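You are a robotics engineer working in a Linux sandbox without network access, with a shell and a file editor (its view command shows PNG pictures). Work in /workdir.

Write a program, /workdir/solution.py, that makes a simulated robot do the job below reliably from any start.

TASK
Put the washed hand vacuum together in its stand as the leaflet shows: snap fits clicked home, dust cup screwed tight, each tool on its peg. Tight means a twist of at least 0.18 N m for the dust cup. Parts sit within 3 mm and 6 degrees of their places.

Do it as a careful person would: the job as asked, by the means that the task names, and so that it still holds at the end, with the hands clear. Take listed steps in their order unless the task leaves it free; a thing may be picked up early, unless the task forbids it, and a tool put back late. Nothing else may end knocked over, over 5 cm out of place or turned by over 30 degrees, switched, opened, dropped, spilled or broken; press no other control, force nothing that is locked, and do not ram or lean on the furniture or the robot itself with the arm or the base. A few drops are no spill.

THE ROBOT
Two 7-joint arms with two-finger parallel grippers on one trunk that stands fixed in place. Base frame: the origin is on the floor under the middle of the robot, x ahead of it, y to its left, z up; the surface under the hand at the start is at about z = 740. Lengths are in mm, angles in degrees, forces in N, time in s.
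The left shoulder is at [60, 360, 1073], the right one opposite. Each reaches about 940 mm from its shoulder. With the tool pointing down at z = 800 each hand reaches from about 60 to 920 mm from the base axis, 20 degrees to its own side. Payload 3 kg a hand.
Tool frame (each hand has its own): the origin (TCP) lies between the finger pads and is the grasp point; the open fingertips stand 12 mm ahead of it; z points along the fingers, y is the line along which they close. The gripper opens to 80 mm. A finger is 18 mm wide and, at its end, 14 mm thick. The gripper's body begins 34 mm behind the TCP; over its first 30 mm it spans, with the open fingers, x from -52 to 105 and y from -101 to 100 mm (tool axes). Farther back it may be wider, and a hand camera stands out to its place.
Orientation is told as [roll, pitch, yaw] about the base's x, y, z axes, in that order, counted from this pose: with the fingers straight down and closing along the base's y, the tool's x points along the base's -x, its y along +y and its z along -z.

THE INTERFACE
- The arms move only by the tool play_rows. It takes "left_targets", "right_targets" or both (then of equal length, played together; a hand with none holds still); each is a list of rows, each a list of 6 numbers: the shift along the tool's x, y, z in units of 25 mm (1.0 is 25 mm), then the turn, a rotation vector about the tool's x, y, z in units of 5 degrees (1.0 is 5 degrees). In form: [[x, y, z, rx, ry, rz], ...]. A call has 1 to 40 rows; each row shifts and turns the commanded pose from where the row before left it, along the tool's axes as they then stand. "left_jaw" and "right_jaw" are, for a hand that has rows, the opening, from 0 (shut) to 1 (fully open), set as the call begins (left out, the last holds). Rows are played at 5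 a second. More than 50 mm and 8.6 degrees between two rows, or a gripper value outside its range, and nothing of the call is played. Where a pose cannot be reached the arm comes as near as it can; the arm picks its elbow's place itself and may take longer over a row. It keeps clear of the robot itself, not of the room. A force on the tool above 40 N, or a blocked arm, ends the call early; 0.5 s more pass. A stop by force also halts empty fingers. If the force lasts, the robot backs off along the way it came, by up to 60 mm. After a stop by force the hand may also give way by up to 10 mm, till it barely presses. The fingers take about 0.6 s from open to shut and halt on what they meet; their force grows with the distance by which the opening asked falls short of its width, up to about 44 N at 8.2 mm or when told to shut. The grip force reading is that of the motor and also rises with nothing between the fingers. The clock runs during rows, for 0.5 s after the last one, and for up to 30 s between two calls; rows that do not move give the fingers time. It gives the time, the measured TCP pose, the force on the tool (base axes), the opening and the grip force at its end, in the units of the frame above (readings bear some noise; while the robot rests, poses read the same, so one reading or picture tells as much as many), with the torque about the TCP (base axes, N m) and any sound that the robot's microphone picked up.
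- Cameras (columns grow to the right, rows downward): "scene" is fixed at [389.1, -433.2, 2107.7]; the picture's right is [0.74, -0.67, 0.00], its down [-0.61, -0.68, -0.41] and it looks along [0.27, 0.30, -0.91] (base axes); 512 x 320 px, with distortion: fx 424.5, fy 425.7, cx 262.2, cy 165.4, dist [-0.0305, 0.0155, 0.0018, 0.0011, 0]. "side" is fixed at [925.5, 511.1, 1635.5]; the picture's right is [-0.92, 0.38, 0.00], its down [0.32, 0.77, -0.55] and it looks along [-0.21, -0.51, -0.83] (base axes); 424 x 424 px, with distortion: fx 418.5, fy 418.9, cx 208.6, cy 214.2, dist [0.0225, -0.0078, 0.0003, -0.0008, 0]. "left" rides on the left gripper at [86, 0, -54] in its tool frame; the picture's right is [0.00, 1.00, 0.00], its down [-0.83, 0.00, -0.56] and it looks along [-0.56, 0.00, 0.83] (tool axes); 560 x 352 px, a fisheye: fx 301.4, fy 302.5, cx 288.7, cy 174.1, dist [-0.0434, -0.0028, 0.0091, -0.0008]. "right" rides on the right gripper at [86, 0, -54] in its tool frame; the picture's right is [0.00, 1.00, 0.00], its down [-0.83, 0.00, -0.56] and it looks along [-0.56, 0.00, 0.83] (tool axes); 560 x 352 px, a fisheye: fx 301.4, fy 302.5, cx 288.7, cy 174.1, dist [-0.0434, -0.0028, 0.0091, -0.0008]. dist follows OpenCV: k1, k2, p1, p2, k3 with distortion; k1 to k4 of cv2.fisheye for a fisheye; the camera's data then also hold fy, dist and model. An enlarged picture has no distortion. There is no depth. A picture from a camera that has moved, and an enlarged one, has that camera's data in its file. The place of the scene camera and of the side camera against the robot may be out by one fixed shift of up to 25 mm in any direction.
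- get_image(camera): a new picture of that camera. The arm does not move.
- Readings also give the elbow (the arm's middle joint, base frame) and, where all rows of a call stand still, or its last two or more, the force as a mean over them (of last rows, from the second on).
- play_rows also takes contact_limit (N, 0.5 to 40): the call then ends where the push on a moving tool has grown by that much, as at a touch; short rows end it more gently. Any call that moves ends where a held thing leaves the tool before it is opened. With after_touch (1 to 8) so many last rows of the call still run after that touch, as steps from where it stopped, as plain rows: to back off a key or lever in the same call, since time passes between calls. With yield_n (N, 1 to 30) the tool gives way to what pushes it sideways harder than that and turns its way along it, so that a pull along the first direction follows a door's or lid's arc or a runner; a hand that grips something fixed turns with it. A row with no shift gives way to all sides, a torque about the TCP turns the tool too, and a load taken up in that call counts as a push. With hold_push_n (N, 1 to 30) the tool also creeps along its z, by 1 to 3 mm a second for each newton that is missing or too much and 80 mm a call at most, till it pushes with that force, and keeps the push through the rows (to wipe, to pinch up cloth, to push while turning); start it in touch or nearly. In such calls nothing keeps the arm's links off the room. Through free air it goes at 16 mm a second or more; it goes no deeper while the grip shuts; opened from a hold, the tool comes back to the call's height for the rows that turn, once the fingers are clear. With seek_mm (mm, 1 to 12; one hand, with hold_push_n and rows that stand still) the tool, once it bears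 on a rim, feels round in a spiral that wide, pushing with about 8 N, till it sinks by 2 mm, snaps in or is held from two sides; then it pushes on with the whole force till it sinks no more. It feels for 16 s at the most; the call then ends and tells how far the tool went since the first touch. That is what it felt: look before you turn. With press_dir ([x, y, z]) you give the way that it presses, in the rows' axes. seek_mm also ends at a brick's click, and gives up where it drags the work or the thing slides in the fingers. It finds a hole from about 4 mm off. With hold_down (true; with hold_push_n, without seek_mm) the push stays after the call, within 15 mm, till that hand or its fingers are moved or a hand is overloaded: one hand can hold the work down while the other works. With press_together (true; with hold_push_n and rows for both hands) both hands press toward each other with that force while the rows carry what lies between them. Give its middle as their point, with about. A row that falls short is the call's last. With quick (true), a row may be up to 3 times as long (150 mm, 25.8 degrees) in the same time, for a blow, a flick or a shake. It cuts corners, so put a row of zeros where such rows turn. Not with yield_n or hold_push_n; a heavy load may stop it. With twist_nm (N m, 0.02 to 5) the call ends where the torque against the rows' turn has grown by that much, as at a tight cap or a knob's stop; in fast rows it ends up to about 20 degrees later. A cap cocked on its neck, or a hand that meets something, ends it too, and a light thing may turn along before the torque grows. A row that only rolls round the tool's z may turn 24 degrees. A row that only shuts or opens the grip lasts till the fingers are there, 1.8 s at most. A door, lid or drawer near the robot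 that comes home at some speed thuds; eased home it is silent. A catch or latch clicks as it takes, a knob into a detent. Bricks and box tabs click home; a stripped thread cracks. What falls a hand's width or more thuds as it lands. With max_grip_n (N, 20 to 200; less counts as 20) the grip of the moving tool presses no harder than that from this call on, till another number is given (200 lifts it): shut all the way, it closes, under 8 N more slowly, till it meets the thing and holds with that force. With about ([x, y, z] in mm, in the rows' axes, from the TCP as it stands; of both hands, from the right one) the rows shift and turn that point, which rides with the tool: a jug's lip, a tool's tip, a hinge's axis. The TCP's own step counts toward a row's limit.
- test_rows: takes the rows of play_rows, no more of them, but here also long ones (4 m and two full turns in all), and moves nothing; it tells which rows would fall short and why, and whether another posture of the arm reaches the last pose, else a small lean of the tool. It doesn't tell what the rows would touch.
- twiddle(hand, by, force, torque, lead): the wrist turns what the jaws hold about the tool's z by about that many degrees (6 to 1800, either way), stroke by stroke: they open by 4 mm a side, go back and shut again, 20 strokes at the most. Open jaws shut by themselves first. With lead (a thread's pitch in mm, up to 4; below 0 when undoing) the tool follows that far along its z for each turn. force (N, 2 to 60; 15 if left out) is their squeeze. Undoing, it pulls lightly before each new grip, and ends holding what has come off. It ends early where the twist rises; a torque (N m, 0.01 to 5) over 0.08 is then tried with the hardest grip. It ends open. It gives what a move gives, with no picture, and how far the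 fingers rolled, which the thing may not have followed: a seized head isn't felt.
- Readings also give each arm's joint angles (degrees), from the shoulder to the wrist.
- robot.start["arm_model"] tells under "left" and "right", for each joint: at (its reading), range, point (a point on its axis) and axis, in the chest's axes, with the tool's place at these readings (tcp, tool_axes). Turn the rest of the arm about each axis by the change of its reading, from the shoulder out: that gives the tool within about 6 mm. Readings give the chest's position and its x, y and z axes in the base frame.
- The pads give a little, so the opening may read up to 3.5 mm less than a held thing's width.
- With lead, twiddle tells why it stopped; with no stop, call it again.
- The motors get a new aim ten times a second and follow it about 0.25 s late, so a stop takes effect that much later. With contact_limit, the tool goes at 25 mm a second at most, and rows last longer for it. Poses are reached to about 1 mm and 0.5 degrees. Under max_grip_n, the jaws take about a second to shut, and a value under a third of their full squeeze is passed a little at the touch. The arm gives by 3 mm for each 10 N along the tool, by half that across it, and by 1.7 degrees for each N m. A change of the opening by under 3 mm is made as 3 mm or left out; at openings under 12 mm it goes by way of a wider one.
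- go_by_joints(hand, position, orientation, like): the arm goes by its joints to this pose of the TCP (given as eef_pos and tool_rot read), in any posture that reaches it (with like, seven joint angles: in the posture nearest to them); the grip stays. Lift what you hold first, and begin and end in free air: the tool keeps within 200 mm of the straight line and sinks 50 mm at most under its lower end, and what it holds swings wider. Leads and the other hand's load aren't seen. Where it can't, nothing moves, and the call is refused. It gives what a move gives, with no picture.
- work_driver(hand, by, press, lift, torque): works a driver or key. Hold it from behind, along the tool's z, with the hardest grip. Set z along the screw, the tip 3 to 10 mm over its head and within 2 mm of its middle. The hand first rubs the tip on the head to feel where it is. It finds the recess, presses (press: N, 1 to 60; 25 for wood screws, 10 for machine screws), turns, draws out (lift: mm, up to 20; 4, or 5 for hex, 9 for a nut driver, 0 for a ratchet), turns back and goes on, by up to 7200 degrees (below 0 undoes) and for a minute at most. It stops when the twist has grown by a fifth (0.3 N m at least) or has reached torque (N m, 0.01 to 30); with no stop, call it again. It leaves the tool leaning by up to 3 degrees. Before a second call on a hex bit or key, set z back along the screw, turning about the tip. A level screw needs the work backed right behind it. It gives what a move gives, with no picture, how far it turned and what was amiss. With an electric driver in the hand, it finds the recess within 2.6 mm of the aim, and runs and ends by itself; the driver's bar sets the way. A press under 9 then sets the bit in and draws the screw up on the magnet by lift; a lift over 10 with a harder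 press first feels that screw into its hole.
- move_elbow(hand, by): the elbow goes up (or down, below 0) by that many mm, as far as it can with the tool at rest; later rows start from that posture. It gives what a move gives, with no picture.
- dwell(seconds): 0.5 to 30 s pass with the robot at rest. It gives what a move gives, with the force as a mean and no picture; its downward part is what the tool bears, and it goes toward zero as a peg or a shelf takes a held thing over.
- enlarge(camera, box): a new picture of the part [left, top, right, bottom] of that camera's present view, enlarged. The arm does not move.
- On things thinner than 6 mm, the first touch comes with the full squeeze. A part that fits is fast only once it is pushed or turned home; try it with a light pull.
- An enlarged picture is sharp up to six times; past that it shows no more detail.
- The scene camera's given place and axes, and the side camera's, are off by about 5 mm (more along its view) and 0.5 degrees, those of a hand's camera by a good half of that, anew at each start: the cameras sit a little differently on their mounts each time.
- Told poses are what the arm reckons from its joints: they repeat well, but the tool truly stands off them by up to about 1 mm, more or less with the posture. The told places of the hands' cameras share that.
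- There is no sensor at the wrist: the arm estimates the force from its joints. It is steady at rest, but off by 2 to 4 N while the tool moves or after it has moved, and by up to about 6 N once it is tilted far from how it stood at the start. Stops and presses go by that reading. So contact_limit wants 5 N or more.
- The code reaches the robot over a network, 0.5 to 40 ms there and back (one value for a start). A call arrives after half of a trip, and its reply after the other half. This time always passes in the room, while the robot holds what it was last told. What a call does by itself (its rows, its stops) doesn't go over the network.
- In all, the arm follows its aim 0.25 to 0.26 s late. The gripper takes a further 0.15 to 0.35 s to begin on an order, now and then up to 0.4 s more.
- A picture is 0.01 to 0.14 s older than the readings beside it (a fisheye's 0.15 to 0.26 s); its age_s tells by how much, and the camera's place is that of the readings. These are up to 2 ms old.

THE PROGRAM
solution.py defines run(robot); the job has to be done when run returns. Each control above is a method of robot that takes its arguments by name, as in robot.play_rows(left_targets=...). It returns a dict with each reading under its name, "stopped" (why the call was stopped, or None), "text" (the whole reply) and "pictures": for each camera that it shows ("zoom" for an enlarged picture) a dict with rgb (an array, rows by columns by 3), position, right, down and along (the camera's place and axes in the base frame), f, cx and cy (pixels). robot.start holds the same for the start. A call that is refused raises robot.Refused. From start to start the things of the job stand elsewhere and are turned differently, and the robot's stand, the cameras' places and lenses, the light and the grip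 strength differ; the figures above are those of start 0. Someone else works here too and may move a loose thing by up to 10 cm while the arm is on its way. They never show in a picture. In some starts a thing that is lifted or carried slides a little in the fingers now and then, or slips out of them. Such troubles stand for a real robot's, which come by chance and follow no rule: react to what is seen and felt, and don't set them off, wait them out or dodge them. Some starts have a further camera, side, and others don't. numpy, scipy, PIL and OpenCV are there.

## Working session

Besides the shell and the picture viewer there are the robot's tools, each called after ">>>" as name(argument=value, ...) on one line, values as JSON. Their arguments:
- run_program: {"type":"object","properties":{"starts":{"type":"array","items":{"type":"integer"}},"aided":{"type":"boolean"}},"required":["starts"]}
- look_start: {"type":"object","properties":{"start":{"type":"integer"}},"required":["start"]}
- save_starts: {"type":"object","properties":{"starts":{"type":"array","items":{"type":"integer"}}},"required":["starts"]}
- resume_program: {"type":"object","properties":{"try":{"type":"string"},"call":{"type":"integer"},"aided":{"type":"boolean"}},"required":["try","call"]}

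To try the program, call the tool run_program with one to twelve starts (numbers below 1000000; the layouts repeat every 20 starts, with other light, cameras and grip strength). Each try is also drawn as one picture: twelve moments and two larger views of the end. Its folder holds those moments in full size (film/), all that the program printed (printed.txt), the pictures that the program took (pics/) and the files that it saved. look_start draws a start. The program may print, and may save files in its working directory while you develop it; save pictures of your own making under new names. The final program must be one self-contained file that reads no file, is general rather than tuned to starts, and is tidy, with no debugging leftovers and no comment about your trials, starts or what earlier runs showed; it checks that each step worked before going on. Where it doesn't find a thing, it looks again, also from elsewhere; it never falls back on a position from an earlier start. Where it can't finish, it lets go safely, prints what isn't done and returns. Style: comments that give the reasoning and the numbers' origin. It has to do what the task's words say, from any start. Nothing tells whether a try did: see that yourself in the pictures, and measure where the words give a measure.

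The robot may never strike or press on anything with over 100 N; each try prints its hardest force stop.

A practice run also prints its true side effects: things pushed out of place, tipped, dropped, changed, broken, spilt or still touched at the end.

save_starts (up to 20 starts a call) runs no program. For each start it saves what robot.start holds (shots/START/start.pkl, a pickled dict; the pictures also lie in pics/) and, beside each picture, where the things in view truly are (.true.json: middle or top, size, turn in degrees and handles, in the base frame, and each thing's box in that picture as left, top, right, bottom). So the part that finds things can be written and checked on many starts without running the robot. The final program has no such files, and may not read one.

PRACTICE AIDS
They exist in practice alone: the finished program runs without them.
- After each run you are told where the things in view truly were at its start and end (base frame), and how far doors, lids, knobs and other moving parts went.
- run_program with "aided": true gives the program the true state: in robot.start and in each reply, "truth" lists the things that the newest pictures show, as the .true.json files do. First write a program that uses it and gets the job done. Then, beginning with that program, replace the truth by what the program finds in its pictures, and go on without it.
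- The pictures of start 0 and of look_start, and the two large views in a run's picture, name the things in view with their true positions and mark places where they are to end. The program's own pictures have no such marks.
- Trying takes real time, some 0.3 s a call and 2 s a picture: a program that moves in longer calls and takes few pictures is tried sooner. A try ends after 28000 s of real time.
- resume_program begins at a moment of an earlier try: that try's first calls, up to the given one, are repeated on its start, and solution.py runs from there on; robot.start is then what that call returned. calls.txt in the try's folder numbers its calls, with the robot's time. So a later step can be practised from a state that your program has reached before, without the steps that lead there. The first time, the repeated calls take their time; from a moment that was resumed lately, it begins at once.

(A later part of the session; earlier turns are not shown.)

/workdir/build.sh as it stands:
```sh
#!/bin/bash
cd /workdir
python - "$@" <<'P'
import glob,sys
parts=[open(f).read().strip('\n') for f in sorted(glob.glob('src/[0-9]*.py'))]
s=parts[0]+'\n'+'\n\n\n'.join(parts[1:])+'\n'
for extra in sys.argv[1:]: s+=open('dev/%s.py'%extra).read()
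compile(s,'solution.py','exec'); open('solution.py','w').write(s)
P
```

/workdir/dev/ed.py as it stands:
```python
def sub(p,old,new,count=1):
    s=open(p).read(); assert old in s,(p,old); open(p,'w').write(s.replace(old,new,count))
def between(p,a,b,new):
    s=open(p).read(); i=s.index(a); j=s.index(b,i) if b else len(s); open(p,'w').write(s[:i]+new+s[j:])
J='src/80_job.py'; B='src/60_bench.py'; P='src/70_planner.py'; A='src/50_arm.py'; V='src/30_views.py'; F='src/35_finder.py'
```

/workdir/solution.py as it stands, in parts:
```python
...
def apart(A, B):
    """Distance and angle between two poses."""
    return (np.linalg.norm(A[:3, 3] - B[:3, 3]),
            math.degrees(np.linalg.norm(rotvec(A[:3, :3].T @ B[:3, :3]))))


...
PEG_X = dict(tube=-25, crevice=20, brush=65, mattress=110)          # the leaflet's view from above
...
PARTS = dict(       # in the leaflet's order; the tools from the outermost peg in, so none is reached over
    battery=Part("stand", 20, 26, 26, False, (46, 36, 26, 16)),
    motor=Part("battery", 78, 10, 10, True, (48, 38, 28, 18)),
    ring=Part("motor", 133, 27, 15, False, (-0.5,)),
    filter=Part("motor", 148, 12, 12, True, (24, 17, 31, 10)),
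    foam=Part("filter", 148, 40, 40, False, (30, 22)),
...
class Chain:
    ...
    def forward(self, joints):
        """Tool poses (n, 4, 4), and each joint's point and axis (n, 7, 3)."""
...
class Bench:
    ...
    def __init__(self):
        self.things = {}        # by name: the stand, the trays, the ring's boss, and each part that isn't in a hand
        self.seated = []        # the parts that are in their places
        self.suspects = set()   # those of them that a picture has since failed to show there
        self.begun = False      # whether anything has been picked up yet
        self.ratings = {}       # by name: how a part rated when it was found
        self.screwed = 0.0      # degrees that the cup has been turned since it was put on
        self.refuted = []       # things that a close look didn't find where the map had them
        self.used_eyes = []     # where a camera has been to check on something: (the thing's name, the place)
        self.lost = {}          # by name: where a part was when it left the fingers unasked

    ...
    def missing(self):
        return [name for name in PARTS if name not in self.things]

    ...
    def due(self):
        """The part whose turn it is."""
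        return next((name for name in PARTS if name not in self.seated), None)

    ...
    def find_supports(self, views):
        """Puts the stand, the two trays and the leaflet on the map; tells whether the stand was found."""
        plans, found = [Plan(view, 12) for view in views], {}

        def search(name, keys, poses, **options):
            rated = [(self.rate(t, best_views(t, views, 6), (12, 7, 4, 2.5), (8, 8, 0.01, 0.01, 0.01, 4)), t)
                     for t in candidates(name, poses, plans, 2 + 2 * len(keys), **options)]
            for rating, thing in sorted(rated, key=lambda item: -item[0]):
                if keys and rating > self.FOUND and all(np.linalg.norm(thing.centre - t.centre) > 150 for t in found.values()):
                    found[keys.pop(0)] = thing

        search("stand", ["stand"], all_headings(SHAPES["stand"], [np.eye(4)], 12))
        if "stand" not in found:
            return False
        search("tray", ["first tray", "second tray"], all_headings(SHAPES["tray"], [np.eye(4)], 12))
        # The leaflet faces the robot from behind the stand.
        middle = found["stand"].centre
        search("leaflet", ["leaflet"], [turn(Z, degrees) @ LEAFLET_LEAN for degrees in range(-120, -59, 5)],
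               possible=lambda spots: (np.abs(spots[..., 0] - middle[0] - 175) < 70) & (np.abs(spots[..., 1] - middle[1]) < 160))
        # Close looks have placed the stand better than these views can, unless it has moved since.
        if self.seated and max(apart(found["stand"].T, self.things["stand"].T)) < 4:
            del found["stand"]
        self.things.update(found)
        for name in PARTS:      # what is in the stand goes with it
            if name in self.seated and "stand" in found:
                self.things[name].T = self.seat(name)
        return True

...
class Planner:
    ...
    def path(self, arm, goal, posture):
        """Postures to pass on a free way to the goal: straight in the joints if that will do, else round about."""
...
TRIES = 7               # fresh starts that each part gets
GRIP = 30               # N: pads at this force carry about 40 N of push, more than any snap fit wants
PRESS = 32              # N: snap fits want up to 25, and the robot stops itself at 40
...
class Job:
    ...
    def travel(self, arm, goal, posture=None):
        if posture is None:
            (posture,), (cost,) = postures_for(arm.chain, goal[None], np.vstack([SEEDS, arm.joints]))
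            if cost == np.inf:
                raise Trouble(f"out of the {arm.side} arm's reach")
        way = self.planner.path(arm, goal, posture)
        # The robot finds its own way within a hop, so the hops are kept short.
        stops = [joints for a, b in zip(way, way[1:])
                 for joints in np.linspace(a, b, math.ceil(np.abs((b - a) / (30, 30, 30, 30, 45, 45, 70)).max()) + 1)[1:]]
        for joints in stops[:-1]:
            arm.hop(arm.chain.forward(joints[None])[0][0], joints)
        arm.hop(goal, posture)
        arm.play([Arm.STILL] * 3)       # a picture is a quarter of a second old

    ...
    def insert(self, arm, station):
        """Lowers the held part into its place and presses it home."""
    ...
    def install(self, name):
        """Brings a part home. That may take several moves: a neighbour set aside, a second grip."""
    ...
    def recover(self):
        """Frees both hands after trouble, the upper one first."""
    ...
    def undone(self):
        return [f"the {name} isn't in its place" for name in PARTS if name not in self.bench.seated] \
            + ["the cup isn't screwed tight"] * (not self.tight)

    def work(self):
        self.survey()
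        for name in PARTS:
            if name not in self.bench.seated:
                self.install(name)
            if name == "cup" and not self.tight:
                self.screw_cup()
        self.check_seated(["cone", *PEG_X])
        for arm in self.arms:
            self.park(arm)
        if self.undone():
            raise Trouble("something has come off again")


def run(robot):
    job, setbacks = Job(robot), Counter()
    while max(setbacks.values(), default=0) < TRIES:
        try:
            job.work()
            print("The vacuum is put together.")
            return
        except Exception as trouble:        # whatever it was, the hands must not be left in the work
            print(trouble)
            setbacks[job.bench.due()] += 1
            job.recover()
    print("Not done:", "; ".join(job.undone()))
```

```bash
cd /workdir && export OMP_NUM_THREADS=1 OPENBLAS_NUM_THREADS=1; python - <<'P'
import sys; sys.path.insert(0,'dev')
from ed import *
between(J,"        way = self.planner.path(arm, goal, posture)\n","        for joints in stops[:-1]:",'''        way, stops = self.planner.path(arm, goal, posture), []
        for a, b in zip(way, way[1:]):
            # The robot finds its own way within a hop, so the hops are kept short.
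            hops = np.abs((b - a) / (30, 30, 30, 30, 45, 45, 70)).max()
            if arm.held:
                hops = max(hops, apart(*arm.chain.forward(np.array([a, b]))[0])[0] / CARRYING_HOP)
            stops += list(np.linspace(a, b, math.ceil(hops) + 1)[1:])
''')
sub(J,"GRIP = 30 ","CARRYING_HOP = 25       # mm: the hand stays under 0.1 m/s, so a part that it loses isn't flung across the table\nGRIP = 30 ")
sub(J,"""        for name in PARTS:
            if name not in self.bench.seated:
                self.install(name)""","""        for name in self.bench.wanted:
            if name not in self.bench.seated:
                self.install(name)""")
sub(J,"        if self.undone():\n","        if self.bench.due():\n")
between(J,"def run(robot):",None,'''def run(robot):
    job, setbacks = Job(robot), Counter()
    while True:
        try:
            job.work()
            break
        except Exception as trouble:        # whatever it was, the hands must not be left in the work
            print(trouble)
            job.recover()
        name = job.bench.due()
        setbacks[name] += 1
        if setbacks[name] == TRIES:
            if name not in PEG_X:
                break
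            job.bench.wanted.remove(name)       # the other tools don't depend on this one
    print("Not done: " + "; ".join(job.undone()) if job.undone() else "The vacuum is put together.")
''')
sub(B,"        self.seated = []  ","        self.wanted = [*PARTS]  # the parts that haven't been given up on\n        self.seated = []  ")
sub(B,"return [name for name in PARTS if name not in self.things]","return [name for name in self.wanted if name not in self.things]")
sub(B,"return next((name for name in PARTS if name not in self.seated), None)","return next((name for name in self.wanted if name not in self.seated), None)")
P
./build.sh && python -m pyflakes solution.py; awk 'length>130' solution.py; ./build.sh debug; cat ev.sh
```

```text
#!/bin/bash
# ev.sh RUN [from-line] [to-line] : events, fits (best of consecutive), map errors
python - "$@" <<'P'
import sys,re,numpy as np
a=int(sys.argv[2]) if len(sys.argv)>2 else 0; b=int(sys.argv[3]) if len(sys.argv)>3 else 10**9
out=[]
for n,l in enumerate(open(f'runs/{sys.argv[1]}/log.txt'),1):
    if not a<=n<=b: continue
    l=l.rstrip()
    m=re.match(r'   fit (\d+) (\w+) share (\S+) at (\[.*?\]) tilt (\S+)(?:.*truth (\[.*?\]) (\d+) err (\[.*?\]))?',l)
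    if m:
        e=np.linalg.norm(eval(m[8])) if m[8] else -1
        out.append(f"  f{m[1]} {m[2][:4]} {m[3]} e{e:.0f}"+(f" @{[round(x) for x in eval(m[4])]}/{float(m[5]):.0f} T{[round(x) for x in eval(m[6])] if m[6] else ''}/{m[7]}".replace(', ',',') if (e>4 or m[7] and abs(float(m[5])-int(m[7]))>6) and float(m[3])>.33 else ''))
        if len(out)>1 and out[-2].startswith('  f') and len(out[-2])<200: out[-2:]=[out[-2]+';'+out[-1][1:]]
    elif l.startswith('   map'):
        m=re.match(r'   map (\w+) (\[.*?\]) (\d+) (\[.*?\])',l)
        if m and np.linalg.norm(eval(m[4]))>4: out.append(l)
    elif l[:2] in('>>','!!','##') or 'REFUSED' in l:
        if not re.match('>> (search|recover|check_seated|press)',l): out.append(f'{n} '+re.sub(r' cpu \d+','',l)[:130].replace(', ',','))
print('\n'.join(out))
P
python3.13: No module named pyflakes
```

>>> run_program(starts=[3000,3001,3002,3003,3004,3005,3006,3007,3008,3009], aided=true)

```text
start 3000: the program ran to its end; ended at 1378 s after 782 calls; force stops 0; side effects: none; picture: runs/066_start3000/film.png
truly, at the start (base frame, mm): battery pack middle [825.0, 358.0, 780.0], turned 67.0 degrees; sealing ring middle [761.0, 222.0, 760.0], turned -84.0 degrees; foam sleeve middle [666.0, 312.0, 764.0], turned -84.0 degrees; mesh strainer middle [664.0, 200.0, 768.0], turned -160.0 degrees; extension tube middle [819.0, -249.0, 796.0], turned -167.0 degrees; crevice nozzle middle [785.0, -319.0, 788.0], turned -13.0 degrees; dusting brush middle [717.0, -256.0, 772.0], turned 91.0 degrees; mattress nozzle middle [891.0, -448.0, 769.0], turned -29.0 degrees; motor unit middle [728.0, 305.0, 770.0], turned 150.0 degrees; pleated filter middle [830.0, 263.0, 758.0], turned -5.0 degrees; dust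 cup middle [846.0, -307.0, 771.0], turned 98.0 degrees; nose cone middle [652.0, -302.0, 765.0], turned -91.0 degrees; vacuum parts tray middle [756.0, 271.0, 751.0], turned -84.0 degrees; nozzle tray middle [753.0, -330.0, 745.0], turned -90.0 degrees; vacuum stand middle [778.0, -30.0, 763.0], turned -90.0 degrees
truly, at the end (base frame, mm): battery pack middle [779.0, 65.0, 794.0], turned -4.0 degrees; sealing ring middle [778.0, 65.0, 876.0], turned -142.0 degrees; foam sleeve middle [779.0, 65.0, 906.0], turned -154.0 degrees; mesh strainer middle [778.0, 64.0, 911.0], turned 143.0 degrees; extension tube middle [778.0, -4.0, 810.0], turned -107.0 degrees; crevice nozzle middle [778.0, -49.0, 802.0], turned 90.0 degrees; dusting brush middle [778.0, -95.0, 786.0], turned 151.0 degrees; mattress nozzle middle [778.0, -140.0, 789.0], turned 90.0 degrees; motor unit middle [779.0, 65.0, 859.0], turned 1.0 degrees; pleated filter middle [779.0, 65.0, 908.0], turned 56.0 degrees; dust cup middle [779.0, 65.0, 914.0], turned -123.0 degrees; nose cone middle [779.0, 65.0, 960.0], turned -61.0 degrees
the motor isn't where it was
The vacuum is put together.

start 3001: the program ran to its end; ended at 1070 s after 642 calls; force stops 0; side effects: none; picture: runs/066_start3001/film.png
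truly, at the start (base frame, mm): battery pack middle [729.0, 269.0, 780.0], turned 9.0 degrees; sealing ring middle [633.0, 156.0, 760.0], turned -94.0 degrees; foam sleeve middle [550.0, 277.0, 764.0], turned 79.0 degrees; mesh strainer middle [528.0, 221.0, 768.0], turned 22.0 degrees; extension tube middle [645.0, -529.0, 796.0], turned 168.0 degrees; crevice nozzle middle [562.0, -393.0, 788.0], turned -64.0 degrees; dusting brush middle [624.0, -472.0, 772.0], turned -64.0 degrees; mattress nozzle middle [649.0, -379.0, 775.0], turned 37.0 degrees; motor unit middle [640.0, 255.0, 787.0], turned -94.0 degrees; pleated filter middle [749.0, 193.0, 758.0], turned -119.0 degrees; dust cup middle [716.0, -371.0, 770.0], turned -38.0 degrees; nose cone middle [752.0, -510.0, 765.0], turned 92.0 degrees; vacuum stand middle [678.0, -130.0, 763.0], turned -90.0 degrees; nozzle tray middle [666.0, -441.0, 745.0], turned -84.0 degrees; vacuum parts tray middle [637.0, 205.0, 751.0], turned -94.0 degrees; vacuum leaflet middle [941.0, -151.0, 873.0], turned -94.0 degrees
truly, at the end (base frame, mm): battery pack middle [678.0, -35.0, 794.0], turned -6.0 degrees; sealing ring middle [678.0, -35.0, 876.0], turned -99.0 degrees; foam sleeve middle [678.0, -35.0, 906.0], turned 13.0 degrees; mesh strainer middle [678.0, -34.0, 911.0], turned -13.0 degrees; extension tube middle [678.0, -105.0, 810.0], turned 138.0 degrees; crevice nozzle middle [678.0, -150.0, 802.0], turned 90.0 degrees; dusting brush middle [678.0, -195.0, 786.0], turned -79.0 degrees; mattress nozzle middle [678.0, -240.0, 789.0], turned 90.0 degrees; motor unit middle [678.0, -35.0, 859.0], turned -113.0 degrees; pleated filter middle [678.0, -35.0, 908.0], turned 78.0 degrees; dust cup middle [678.0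, -35.0, 914.0], turned -94.0 degrees; nose cone middle [678.0, -35.0, 960.0], turned 136.0 degrees; nozzle tray middle [666.0, -441.0, 745.0], turned -84.0 degrees; vacuum parts tray middle [637.0, 205.0, 751.0], turned -94.0 degrees
The vacuum is put together.

start 3002: the program ran to its end; ended at 2390 s after 1398 calls; force stops 0; side effects: none; picture: runs/066_start3002/film.png
truly, at the start (base frame, mm): battery pack middle [729.0, 394.0, 780.0], turned -137.0 degrees; sealing ring middle [633.0, 319.0, 760.0], turned -85.0 degrees; foam sleeve middle [540.0, 412.0, 764.0], turned -85.0 degrees; mesh strainer middle [565.0, 349.0, 768.0], turned -66.0 degrees; extension tube middle [683.0, -294.0, 796.0], turned -95.0 degrees; crevice nozzle middle [755.0, -212.0, 788.0], turned -156.0 degrees; dusting brush middle [552.0, -317.0, 772.0], turned -24.0 degrees; mattress nozzle middle [627.0, -218.0, 775.0], turned -136.0 degrees; motor unit middle [605.0, 435.0, 770.0], turned -4.0 degrees; pleated filter middle [578.0, 281.0, 758.0], turned 174.0 degrees; dust cup middle [723.0, -151.0, 770.0], turned -63.0 degrees; nose cone middle [550.0, -198.0, 765.0], turned 102.0 degrees; nozzle tray middle [653.0, -230.0, 745.0], turned -90.0 degrees; vacuum stand middle [678.0, 70.0, 763.0], turned -90.0 degrees; vacuum parts tray middle [629.0, 369.0, 751.0], turned -85.0 degrees
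truly, at the end (base frame, mm): battery pack middle [677.0, 165.0, 794.0], turned -156.0 degrees; sealing ring middle [678.0, 166.0, 876.0], turned -105.0 degrees; foam sleeve middle [677.0, 165.0, 906.0], turned -91.0 degrees; mesh strainer middle [677.0, 165.0, 911.0], turned -77.0 degrees; extension tube middle [678.0, 96.0, 810.0], turned -4.0 degrees; crevice nozzle middle [678.0, 51.0, 802.0], turned -90.0 degrees; dusting brush middle [678.0, 5.0, 786.0], turned 66.0 degrees; mattress nozzle middle [678.0, -40.0, 789.0], turned 90.0 degrees; motor unit middle [677.0, 165.0, 859.0], turned 177.0 degrees; pleated filter middle [677.0, 165.0, 908.0], turned 60.0 degrees; dust cup middle [677.0, 165.0, 914.0], turned -74.0 degrees; nose cone middle [677.0, 165.0, 960.0], turned 148.0 degrees; vacuum parts tray middle [629.0, 369.0, 751.0], turned -85.0 degrees; nozzle tray middle [653.0, -230.0, 745.0], turned -90.0 degrees
the motor isn't where it was
the mattress slipped out of the fingers
the brush slipped out of the fingers
the brush isn't where it was
the brush isn't where it was
the brush slipped out of the fingers
the brush slipped out of the fingers
The vacuum is put together.

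start 3003: the program ran to its end; ended at 2239 s after 1287 calls; force stops 0; side effects: none; picture: runs/066_start3003/film.png
truly, at the start (base frame, mm): battery pack middle [839.0, 331.0, 780.0], turned -95.0 degrees; sealing ring middle [746.0, 238.0, 760.0], turned -95.0 degrees; foam sleeve middle [656.0, 354.0, 764.0], turned 43.0 degrees; mesh strainer middle [652.0, 284.0, 768.0], turned 47.0 degrees; extension tube middle [777.0, -355.0, 796.0], turned -86.0 degrees; crevice nozzle middle [686.0, -297.0, 788.0], turned -77.0 degrees; dusting brush middle [690.0, -428.0, 772.0], turned -114.0 degrees; mattress nozzle middle [797.0, -286.0, 775.0], turned -79.0 degrees; motor unit middle [736.0, 356.0, 770.0], turned -178.0 degrees; pleated filter middle [801.0, 221.0, 758.0], turned 27.0 degrees; dust cup middle [875.0, -298.0, 782.0], turned -91.0 degrees; nose cone middle [873.0, -398.0, 765.0], turned -91.0 degrees; vacuum parts tray middle [750.0, 288.0, 751.0], turned -95.0 degrees; vacuum stand middle [778.0, -30.0, 763.0], turned -90.0 degrees
truly, at the end (base frame, mm): battery pack middle [778.0, 65.0, 794.0], turned -129.0 degrees; sealing ring middle [778.0, 65.0, 876.0], turned -115.0 degrees; foam sleeve middle [778.0, 65.0, 906.0], turned 132.0 degrees; mesh strainer middle [777.0, 65.0, 911.0], turned 28.0 degrees; extension tube middle [778.0, -5.0, 810.0], turned 4.0 degrees; crevice nozzle middle [778.0, -50.0, 802.0], turned 90.0 degrees; dusting brush middle [778.0, -95.0, 786.0], turned -54.0 degrees; mattress nozzle middle [778.0, -140.0, 789.0], turned 90.0 degrees; motor unit middle [778.0, 65.0, 859.0], turned 113.0 degrees; pleated filter middle [778.0, 65.0, 908.0], turned 93.0 degrees; dust cup middle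 [778.0, 65.0, 914.0], turned 133.0 degrees; nose cone middle [778.0, 65.0, 960.0], turned -62.0 degrees
the motor isn't where it was
the motor slipped out of the fingers
the cup slipped out of the fingers
the mattress slipped out of the fingers
the mattress slipped out of the fingers
the crevice slipped out of the fingers
The vacuum is put together.

start 3004: the program ran to its end; ended at 1192 s after 724 calls; force stops 0; side effects: none; picture: runs/066_start3004/film.png
truly, at the start (base frame, mm): battery pack middle [832.0, 272.0, 780.0], turned -114.0 degrees; sealing ring middle [729.0, 236.0, 760.0], turned -100.0 degrees; foam sleeve middle [680.0, 367.0, 764.0], turned 97.0 degrees; mesh strainer middle [671.0, 274.0, 768.0], turned -75.0 degrees; extension tube middle [631.0, -256.0, 796.0], turned 122.0 degrees; crevice nozzle middle [685.0, -295.0, 788.0], turned -176.0 degrees; dusting brush middle [755.0, -278.0, 772.0], turned -86.0 degrees; mattress nozzle middle [764.0, -332.0, 775.0], turned 78.0 degrees; motor unit middle [746.0, 334.0, 787.0], turned -100.0 degrees; pleated filter middle [815.0, 348.0, 758.0], turned -9.0 degrees; dust cup middle [815.0, -284.0, 771.0], turned -132.0 degrees; nose cone middle [833.0, -396.0, 765.0], turned -89.0 degrees; vacuum parts tray middle [737.0, 285.0, 751.0], turned -100.0 degrees; nozzle tray middle [747.0, -347.0, 745.0], turned -89.0 degrees
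truly, at the end (base frame, mm): battery pack middle [778.0, 65.0, 794.0], turned -147.0 degrees; sealing ring middle [778.0, 64.0, 876.0], turned -118.0 degrees; foam sleeve middle [778.0, 64.0, 906.0], turned 79.0 degrees; mesh strainer middle [778.0, 64.0, 911.0], turned -79.0 degrees; extension tube middle [778.0, -5.0, 810.0], turned -163.0 degrees; crevice nozzle middle [778.0, -50.0, 802.0], turned -90.0 degrees; dusting brush middle [778.0, -95.0, 786.0], turned -71.0 degrees; mattress nozzle middle [778.0, -140.0, 789.0], turned 90.0 degrees; motor unit middle [778.0, 65.0, 859.0], turned -117.0 degrees; pleated filter middle [778.0, 65.0, 908.0], turned 95.0 degrees; dust cup middle [778.0, 65.0, 914.0], turned -45.0 degrees; nose cone middle [778.0, 65.0, 960.0], turned -45.0 degrees
the motor isn't where it was
The vacuum is put together.

start 3005: the program ran to its end; ended at 1052 s after 647 calls; force stops 0; side effects: none; picture: runs/066_start3005/film.png
truly, at the start (base frame, mm): battery pack middle [812.0, 320.0, 780.0], turned -122.0 degrees; sealing ring middle [718.0, 221.0, 760.0], turned -89.0 degrees; foam sleeve middle [653.0, 335.0, 764.0], turned -4.0 degrees; mesh strainer middle [609.0, 207.0, 768.0], turned -56.0 degrees; extension tube middle [694.0, -436.0, 796.0], turned 168.0 degrees; crevice nozzle middle [601.0, -368.0, 788.0], turned -43.0 degrees; dusting brush middle [619.0, -429.0, 772.0], turned -176.0 degrees; mattress nozzle middle [720.0, -378.0, 775.0], turned 64.0 degrees; motor unit middle [716.0, 321.0, 787.0], turned -89.0 degrees; pleated filter middle [830.0, 199.0, 758.0], turned 62.0 degrees; dust cup middle [801.0, -328.0, 782.0], turned -89.0 degrees; nose cone middle [821.0, -442.0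, 765.0], turned 17.0 degrees; vacuum parts tray middle [717.0, 271.0, 751.0], turned -89.0 degrees; vacuum stand middle [728.0, -80.0, 763.0], turned -90.0 degrees; nozzle tray middle [717.0, -380.0, 745.0], turned -89.0 degrees
truly, at the end (base frame, mm): battery pack middle [728.0, 16.0, 794.0], turned -137.0 degrees; sealing ring middle [728.0, 15.0, 876.0], turned -103.0 degrees; foam sleeve middle [728.0, 16.0, 906.0], turned -36.0 degrees; mesh strainer middle [728.0, 16.0, 911.0], turned -71.0 degrees; extension tube middle [728.0, -55.0, 810.0], turned 123.0 degrees; crevice nozzle middle [728.0, -100.0, 802.0], turned 90.0 degrees; dusting brush middle [728.0, -145.0, 786.0], turned -70.0 degrees; mattress nozzle middle [728.0, -190.0, 789.0], turned 90.0 degrees; motor unit middle [728.0, 16.0, 859.0], turned -119.0 degrees; pleated filter middle [728.0, 16.0, 908.0], turned 103.0 degrees; dust cup middle [728.0, 16.0, 914.0], turned -64.0 degrees; nose cone middle [728.0, 16.0, 960.0], turned 32.0 degrees; nozzle tray middle [717.0, -380.0, 745.0], turned -89.0 degrees
The vacuum is put together.

start 3006: the program ran to its end; ended at 1310 s after 788 calls; force stops 0; side effects: none; picture: runs/066_start3006/film.png
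truly, at the start (base frame, mm): battery pack middle [754.0, 281.0, 780.0], turned -85.0 degrees; sealing ring middle [678.0, 173.0, 760.0], turned -85.0 degrees; foam sleeve middle [780.0, 228.0, 764.0], turned 94.0 degrees; mesh strainer middle [579.0, 200.0, 768.0], turned 0.0 degrees; extension tube middle [669.0, -325.0, 796.0], turned -95.0 degrees; crevice nozzle middle [548.0, -304.0, 788.0], turned -15.0 degrees; dusting brush middle [586.0, -467.0, 772.0], turned 102.0 degrees; mattress nozzle middle [607.0, -383.0, 775.0], turned 151.0 degrees; motor unit middle [688.0, 256.0, 771.0], turned 5.0 degrees; pleated filter middle [658.0, 308.0, 758.0], turned -100.0 degrees; dust cup middle [727.0, -350.0, 770.0], turned -106.0 degrees; nose cone middle [682.0, -461.0, 765.0], turned -136.0 degrees; vacuum stand middle [678.0, -80.0, 763.0], turned -90.0 degrees; nozzle tray middle [633.0, -396.0, 745.0], turned -92.0 degrees; vacuum parts tray middle [674.0, 223.0, 751.0], turned -85.0 degrees; vacuum leaflet middle [954.0, -67.0, 873.0], turned -94.0 degrees
truly, at the end (base frame, mm): battery pack middle [678.0, 15.0, 794.0], turned -102.0 degrees; sealing ring middle [678.0, 15.0, 876.0], turned -103.0 degrees; foam sleeve middle [677.0, 15.0, 906.0], turned 75.0 degrees; mesh strainer middle [677.0, 15.0, 911.0], turned -17.0 degrees; extension tube middle [678.0, -54.0, 810.0], turned -5.0 degrees; crevice nozzle middle [678.0, -100.0, 802.0], turned 90.0 degrees; dusting brush middle [678.0, -145.0, 786.0], turned 177.0 degrees; mattress nozzle middle [678.0, -190.0, 789.0], turned 90.0 degrees; motor unit middle [678.0, 15.0, 859.0], turned 153.0 degrees; pleated filter middle [678.0, 15.0, 908.0], turned 156.0 degrees; dust cup middle [678.0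, 15.0, 914.0], turned -112.0 degrees; nose cone middle [678.0, 15.0, 960.0], turned -159.0 degrees; nozzle tray middle [633.0, -396.0, 745.0], turned -92.0 degrees
the filter slipped out of the fingers
the cone slipped out of the fingers
The vacuum is put together.

start 3007: the program ran to its end; ended at 1807 s after 1056 calls; force stops 0; side effects: none; picture: runs/066_start3007/film.png
truly, at the start (base frame, mm): battery pack middle [740.0, 366.0, 780.0], turned -91.0 degrees; sealing ring middle [654.0, 267.0, 760.0], turned -91.0 degrees; foam sleeve middle [543.0, 388.0, 764.0], turned 73.0 degrees; mesh strainer middle [583.0, 284.0, 768.0], turned -116.0 degrees; extension tube middle [609.0, -340.0, 796.0], turned 91.0 degrees; crevice nozzle middle [648.0, -277.0, 788.0], turned -119.0 degrees; dusting brush middle [547.0, -356.0, 772.0], turned 85.0 degrees; mattress nozzle middle [641.0, -199.0, 775.0], turned 81.0 degrees; motor unit middle [623.0, 367.0, 770.0], turned -40.0 degrees; pleated filter middle [719.0, 248.0, 758.0], turned 50.0 degrees; dust cup middle [727.0, -257.0, 770.0], turned -127.0 degrees; nose cone middle [693.0, -360.0, 765.0], turned 84.0 degrees; vacuum parts tray middle [655.0, 317.0, 751.0], turned -91.0 degrees; nozzle tray middle [650.0, -288.0, 745.0], turned -92.0 degrees; vacuum stand middle [678.0, 20.0, 763.0], turned -90.0 degrees
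truly, at the end (base frame, mm): battery pack middle [678.0, 115.0, 794.0], turned -129.0 degrees; sealing ring middle [679.0, 115.0, 876.0], turned -128.0 degrees; foam sleeve middle [679.0, 115.0, 906.0], turned 40.0 degrees; mesh strainer middle [679.0, 114.0, 911.0], turned -138.0 degrees; extension tube middle [678.0, 46.0, 810.0], turned -179.0 degrees; crevice nozzle middle [678.0, 0.0, 802.0], turned -90.0 degrees; dusting brush middle [678.0, -45.0, 786.0], turned 160.0 degrees; mattress nozzle middle [678.0, -90.0, 789.0], turned 90.0 degrees; motor unit middle [678.0, 115.0, 859.0], turned 87.0 degrees; pleated filter middle [678.0, 115.0, 908.0], turned 120.0 degrees; dust cup middle [678.0, 115.0, 914.0], turned -149.0 degrees; nose cone middle [678.0, 115.0, 960.0], turned 7.0 degrees; vacuum parts tray middle [655.0, 317.0, 751.0], turned -91.0 degrees; nozzle tray middle [650.0, -288.0, 745.0], turned -92.0 degrees
the motor isn't where it was
the ring isn't in the fingers as it should be
the ring isn't in the fingers as it should be
the ring isn't in the fingers as it should be
None
the brush isn't where it was
The vacuum is put together.

start 3008: the program ran to its end; ended at 1131 s after 685 calls; force stops 0; side effects: none; picture: runs/066_start3008/film.png
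truly, at the start (base frame, mm): battery pack middle [776.0, 239.0, 780.0], turned -89.0 degrees; sealing ring middle [693.0, 138.0, 760.0], turned -89.0 degrees; foam sleeve middle [589.0, 236.0, 764.0], turned -143.0 degrees; mesh strainer middle [582.0, 176.0, 768.0], turned -178.0 degrees; extension tube middle [702.0, -438.0, 796.0], turned 24.0 degrees; crevice nozzle middle [716.0, -361.0, 788.0], turned 172.0 degrees; dusting brush middle [591.0, -499.0, 772.0], turned 14.0 degrees; mattress nozzle middle [730.0, -516.0, 775.0], turned -179.0 degrees; motor unit middle [691.0, 238.0, 787.0], turned -89.0 degrees; pleated filter middle [777.0, 118.0, 758.0], turned 47.0 degrees; dust cup middle [773.0, -402.0, 770.0], turned 18.0 degrees; nose cone middle [792.0, -480.0, 765.0], turned -91.0 degrees; vacuum parts tray middle [692.0, 188.0, 751.0], turned -89.0 degrees; vacuum stand middle [728.0, -130.0, 763.0], turned -90.0 degrees; nozzle tray middle [708.0, -430.0, 745.0], turned -91.0 degrees
truly, at the end (base frame, mm): battery pack middle [728.0, -34.0, 794.0], turned -146.0 degrees; sealing ring middle [728.0, -34.0, 876.0], turned -164.0 degrees; foam sleeve middle [728.0, -34.0, 906.0], turned -165.0 degrees; mesh strainer middle [729.0, -34.0, 911.0], turned 110.0 degrees; extension tube middle [728.0, -104.0, 810.0], turned 132.0 degrees; crevice nozzle middle [728.0, -150.0, 802.0], turned -90.0 degrees; dusting brush middle [728.0, -195.0, 786.0], turned 89.0 degrees; mattress nozzle middle [728.0, -239.0, 789.0], turned 89.0 degrees; motor unit middle [728.0, -34.0, 859.0], turned -162.0 degrees; pleated filter middle [728.0, -34.0, 908.0], turned 44.0 degrees; dust cup middle [728.0, -34.0, 914.0], turned -147.0 degrees; nose cone middle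 [728.0, -34.0, 960.0], turned -61.0 degrees; nozzle tray middle [708.0, -430.0, 745.0], turned -91.0 degrees
The vacuum is put together.

start 3009: the program ran to its end; ended at 1211 s after 754 calls; force stops 0; side effects: none; picture: runs/066_start3009/film.png
truly, at the start (base frame, mm): battery pack middle [753.0, 224.0, 780.0], turned -95.0 degrees; sealing ring middle [660.0, 132.0, 760.0], turned -95.0 degrees; foam sleeve middle [581.0, 255.0, 764.0], turned 1.0 degrees; mesh strainer middle [741.0, 93.0, 768.0], turned -128.0 degrees; extension tube middle [630.0, -444.0, 796.0], turned -173.0 degrees; crevice nozzle middle [605.0, -345.0, 788.0], turned -176.0 degrees; dusting brush middle [576.0, -460.0, 772.0], turned 41.0 degrees; mattress nozzle middle [679.0, -407.0, 775.0], turned -30.0 degrees; motor unit middle [669.0, 232.0, 787.0], turned -95.0 degrees; pleated filter middle [740.0, 171.0, 758.0], turned -101.0 degrees; dust cup middle [746.0, -368.0, 782.0], turned -87.0 degrees; nose cone middle [767.0, -435.0, 765.0], turned -81.0 degrees; nozzle tray middle [664.0, -423.0, 745.0], turned -87.0 degrees; vacuum stand middle [678.0, -130.0, 763.0], turned -90.0 degrees; vacuum parts tray middle [664.0, 182.0, 751.0], turned -95.0 degrees; vacuum leaflet middle [939.0, -117.0, 873.0], turned -90.0 degrees
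truly, at the end (base frame, mm): battery pack middle [678.0, -35.0, 794.0], turned -98.0 degrees; sealing ring middle [678.0, -36.0, 876.0], turned -95.0 degrees; foam sleeve middle [679.0, -36.0, 906.0], turned -15.0 degrees; mesh strainer middle [679.0, -36.0, 911.0], turned -130.0 degrees; extension tube middle [678.0, -105.0, 810.0], turned -68.0 degrees; crevice nozzle middle [678.0, -150.0, 802.0], turned -89.0 degrees; dusting brush middle [678.0, -195.0, 786.0], turned -125.0 degrees; mattress nozzle middle [678.0, -240.0, 789.0], turned -91.0 degrees; motor unit middle [678.0, -35.0, 859.0], turned -113.0 degrees; pleated filter middle [678.0, -35.0, 908.0], turned 46.0 degrees; dust cup middle [678.0, -35.0, 914.0], turned -64.0 degrees; nose cone middle [678.0, -35.0, 960.0], turned -49.0 degrees; nozzle tray middle [664.0, -423.0, 745.0], turned -87.0 degrees
the foam isn't where it was
the mattress slipped out of the fingers
The vacuum is put together.
```

```bash
cd /workdir && grep -n -E "^(>>|!!)" runs/066_start3007/log.txt | cut -c1-150 | sed -n 10,75p
```

```text
147:!! TROUBLE in install the motor isn't where it was
148:>> recover cpu 66
154:>> survey cpu 66
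192:>> search cpu 75
206:>> check_seated cpu 83
207:>> search cpu 83
225:>> install motor cpu 83
226:>> check_ends motor cpu 83
236:>> take motor cost 1.4 rise 130 48 grasp [-3.86, 0.0, 52.6, 0.64, 0.0, -0.77] cpu 85
252:>> insert left cpu 87
278:>> press left motor cpu 91
285:>> secure motor left cpu 91
288:>> install ring cpu 92
289:>> take ring cost 1.0 rise 130 72 grasp [0.0, 0.0, 5.5, 0.0, 0.0, -1.0] cpu 92
306:>> insert left cpu 94
316:!! TROUBLE in insert the ring isn't in the fingers as it should be
317:!! TROUBLE in install the ring isn't in the fingers as it should be
318:>> recover cpu 95
324:>> survey cpu 95
363:>> search cpu 105
364:>> secure ring cpu 123
404:>> tamp ring cpu 144
411:>> press left ring cpu 145
447:>> tamp ring cpu 166
453:>> press left ring cpu 166
490:>> check_seated cpu 188
491:>> search cpu 188
509:>> install ring cpu 188
513:>> take ring cost 1.4 rise 48 72 grasp [1.04, 0.0, 5.41, -0.17, 0.0, -0.98] cpu 189
530:!! TROUBLE in take the ring isn't in the fingers as it should be
531:!! TROUBLE in install the ring isn't in the fingers as it should be
532:>> recover cpu 191
534:>> put_down left cpu 191
546:>> survey cpu 192
584:>> search cpu 201
585:>> secure ring cpu 217
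623:>> tamp ring cpu 238
631:>> press left ring cpu 238
669:>> tamp ring cpu 258
675:>> press left ring cpu 259
712:>> check_seated cpu 278
713:>> search cpu 278
731:>> install ring cpu 278
735:>> take ring cost 1.4 rise 48 72 grasp [-1.04, 0.0, 5.41, 0.17, 0.0, -0.98] cpu 279
778:>> insert left cpu 280
793:>> secure ring left cpu 283
796:>> install filter cpu 284
797:>> check_ends filter cpu 284
804:>> take filter cost 2.8 rise 130 48 grasp [-5.2, 0.0, 27.0, 0.87, 0.0, -0.5] cpu 290
819:>> insert left cpu 291
843:>> press left filter cpu 296
850:>> secure filter left cpu 296
853:>> install foam cpu 296
854:>> take foam cost 0.1 rise 130 72 grasp [0.0, 0.0, 36.0, 0.0, 0.0, -1.0] cpu 296
871:>> insert left cpu 299
898:>> secure foam left cpu 301
904:>> install strainer cpu 302
905:>> take strainer cost 0.2 rise 130 72 grasp [0.0, 0.0, 40.0, 0.0, 0.0, -1.0] cpu 303
919:>> insert left cpu 304
941:>> secure strainer left cpu 306
946:>> install cup cpu 307
947:>> check_ends cup cpu 307
958:>> take cup cost 3.1 rise 130 100 grasp [-4.6, 0.0, 43.86, 0.77, 0.0, -0.64] cpu 312
971:>> insert right cpu 313
1000:>> secure cup right cpu 316
1006:>> screw_cup cpu 317
```

```bash
cd /workdir && python - <<'P'
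import re,glob
for f in sorted(glob.glob('runs/066*/log.txt')):
    L=open(f).read().split('\n')
    for i,l in enumerate(L):
        m=re.match(r'!! TROUBLE in (take|insert|put_down) the (\w+) slipped',l)
        if m:
            j=max(k for k in range(i) if L[k].startswith('>> take'))
            ng=sum(' go_b ' in x for x in L[j:i])
            mp=next((x for x in L[i:] if x.startswith('   map '+m[2])),'')
            print(f[9:18],L[j][8:90],'hops',ng); print('    ',L[i-2][:150]); print('    ',L[i-1][:190]); print('  ',mp)
P
```

```text
start3002 mattress cost 0.1 rise 130 130 grasp [0.0, 0.0, 62.0, 0.0, 0.0, -1.0] cpu 128 hops 4
     580 play r n10 [627.1, -218.2, 822.8] [-0.2, -0.1, -46.6] F [-1.2, 0.4, -0.1] Tz 0.09 w 14.8 25.4 
     581 play r n9 [627.7, -217.9, 900.9] [-0.1, -0.2, -46.5] F [-2.8, 0.6, -1.6] Tz -0.03 w 0.8 0.1 stopped in row 5 (right hand): the held thing left the tool; the commanded pose is now the mea
      map mattress [618.0, -284.3, 757.9] 99 [0.0, -0.3, -0.1]
start3002 brush cost 0.1 rise 130 130 grasp [0.0, 0.0, 46.0, 0.0, 0.0, -1.0] cpu 202 hops 6
     766 go_b r n0 [599.7, -255.8, 929.8] [-0.8, 0.1, 13.7] F [-1.4, -0.1, 1.3] Tz -0.03 w 31.2 29.4 
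     767 go_b r n0 [613.2, -233.7, 931.5] [-1.6, 0.5, 18.3] F [0.9, -0.1, -0.3] Tz 0.07 w 11.0 0.0 stopped (right hand): the held thing left the tool; the commanded pose is now the measured one h
      map brush [663.8, -267.3, 772.5] 180 [0.8, -0.3, 0.5]
start3002 brush cost 3.8 rise 130 165 grasp [-4.6, 0.0, 43.86, 0.77, 0.0, -0.64] cpu 452 hops 4
     1067 go_b r n0 [595.2, -160.6, 893.8] [-9.2, 31.7, -8.4] F [-1.8, 1.2, 0.0] Tz -0.12 w 31.2 29.5 
     1068 go_b r n0 [604.8, -146.8, 897.7] [-16.1, 25.3, -14.0] F [-1.2, 1.7, 0.1] Tz -0.2 w 8.7 0.1 stopped (right hand): the held thing left the tool; the commanded pose is now the measured one
      map brush [565.6, -156.2, 760.8] 86 [-1.4, -0.2, -0.2]
start3002 brush cost 3.7 rise 130 130 grasp [-3.0, 0.0, 45.2, 0.5, 0.0, -0.87] cpu 468 hops 5
     >> insert left cpu 469
     1154 go_b l n0 [556.4, -139.2, 896.2] [6.2, 49.7, -166.0] F [1.7, 1.5, 1.1] Tz -0.38 w 10.3 0.2 stopped (left hand): the held thing left the tool; the commanded pose is now the measured one 
      map brush [602.3, -159.0, 760.6] 86 [-0.7, -1.0, -0.4]
start3003 motor cost 2.2 rise 130 48 grasp [5.64, 0.0, 50.05, -0.94, 0.0, -0.34] cpu 83 hops 1
     212 play l n10 [725.1, 377.1, 788.5] [-9.8, -20.6, 5.1] F [1.6, 0.9, -2.2] Tz -0.05 w 48.0 29.3 
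     213 play l n9 [725.3, 377.8, 903.9] [-9.7, -20.7, 5.2] F [1.0, 0.5, -0.3] Tz -0.03 w 21.6 0.1 stopped in row 8 (left hand): the held thing left the tool; the commanded pose is now the measur
      map motor [689.2, 368.0, 770.9] 90 [0.2, -1.0, -0.1]
start3003 cup cost 0.9 rise 130 100 grasp [2.05, 0.0, 55.64, -0.34, 0.0, -0.94] cpu 136 hops 10
     500 go_b r n0 [871.2, -250.7, 943.8] [0.1, 20.1, 168.8] F [-0.2, 1.6, -1.5] Tz -0.28 w 47.4 0.0 
     501 go_b r n0 [871.2, -249.6, 944.3] [-0.1, 19.9, 168.8] F [-1.2, 1.9, -1.1] Tz -0.27 w 3.6 0.1 stopped (right hand): the held thing left the tool; the commanded pose is now the measured one
      map cup [815.8, -289.3, 770.8] 90 [-1.2, 1.7, -0.2]
start3003 mattress cost 7.6 rise 130 130 grasp [4.6, 0.0, 8.14, -0.77, 0.0, 0.64] cpu 245 hops 7
     789 go_b r n0 [792.0, -290.1, 914.5] [0.4, 29.4, 70.0] F [0.6, 0.6, -0.5] Tz -0.11 w 24.4 29.2 
     790 go_b r n0 [805.8, -279.8, 902.7] [0.2, 30.0, 79.8] F [1.2, 1.8, 1.2] Tz -0.08 w 16.7 0.0  heard: thud
      map mattress [789.4, -284.2, 758.0] 99 [-0.6, 0.8, -0.0]
start3003 mattress cost 6.5 rise 130 200 grasp [-5.91, 0.0, 10.96, 0.98, 0.0, 0.17] cpu 282 hops 1
     867 play r n10 [793.7, -267.8, 780.8] [0.1, -0.7, -101.4] F [0.7, 1.3, -1.0] Tz -0.27 w 24.1 28.8 
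     868 play r n9 [793.1, -268.2, 889.3] [0.2, -0.7, -101.4] F [-0.7, 0.9, -0.8] Tz -0.24 w 0.0 22.6 stopped in row 6 (right hand): the held thing left the tool; the commanded pose is now the me
      map mattress [806.3, -193.4, 761.0] 117 [1.3, 0.6, 2.0]
start3003 crevice cost 0.2 rise 130 130 grasp [0.0, 0.0, 76.0, 0.0, 0.0, -1.0] cpu 346 hops 3
     >> insert right cpu 347
     1062 go_b r n0 [700.5, -272.8, 951.9] [-0.8, -0.8, -63.0] F [0.8, 1.2, 1.1] Tz -0.09 w 0.0 22.7 stopped (right hand): the held thing left the tool; the commanded pose is now the measured one
      map crevice [570.1, -318.3, 750.0] 98 [0.1, -0.3, -0.0]
start3006 filter cost 3.4 rise 130 72 grasp [-5.91, 0.0, 25.04, 0.98, 0.0, -0.17] cpu 78 hops 6
     222 go_b l n0 [666.9, 267.1, 895.4] [-7.6, 11.9, -24.8] F [-0.5, -0.3, -0.1] Tz 0.02 w 23.8 27.3 
     223 go_b l n0 [667.8, 251.3, 898.4] [-12.0, 11.3, -30.5] F [-0.6, -0.7, -1.2] Tz 0.04 w 9.9 0.2 stopped (left hand): the held thing left the tool; the commanded pose is now the measured one 
      map filter [649.6, 235.9, 758.8] 90 [-0.4, -0.1, -0.2]
start3006 cone cost 0.2 rise 130 48 grasp [0.0, 0.0, 41.5, 0.0, 0.0, -1.0] cpu 130 hops 12
     527 go_b r n0 [726.6, -293.0, 953.8] [-0.1, 0.1, 1.6] F [-1.7, 0.2, -0.6] Tz 0.06 w 17.0 24.6 
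     528 go_b r n0 [728.5, -267.4, 958.7] [-0.1, 0.3, 3.9] F [-2.0, -0.6, 2.2] Tz 0.12 w 4.4 0.1 stopped (right hand): the held thing left the tool; the commanded pose is now the measured one hea
      map cone [748.6, -253.4, 759.1] 0 [-0.4, 0.6, 0.1]
start3009 mattress cost 0.3 rise 130 130 grasp [0.0, 0.0, 62.0, 0.0, 0.0, -1.0] cpu 106 hops 4
     543 go_b r n0 [681.0, -383.9, 938.3] [0.0, 0.4, 51.4] F [-0.5, -1.0, -0.6] Tz -0.02 w 15.0 27.3 
     544 go_b r n0 [680.9, -367.7, 938.5] [0.1, 0.2, 45.9] F [-1.1, 1.4, -0.2] Tz -0.19 w 8.1 0.1 stopped (right hand): the held thing left the tool; the commanded pose is now the measured one he
      map mattress [681.3, -372.8, 775.2] 0 [1.3, 0.2, 0.2]
```

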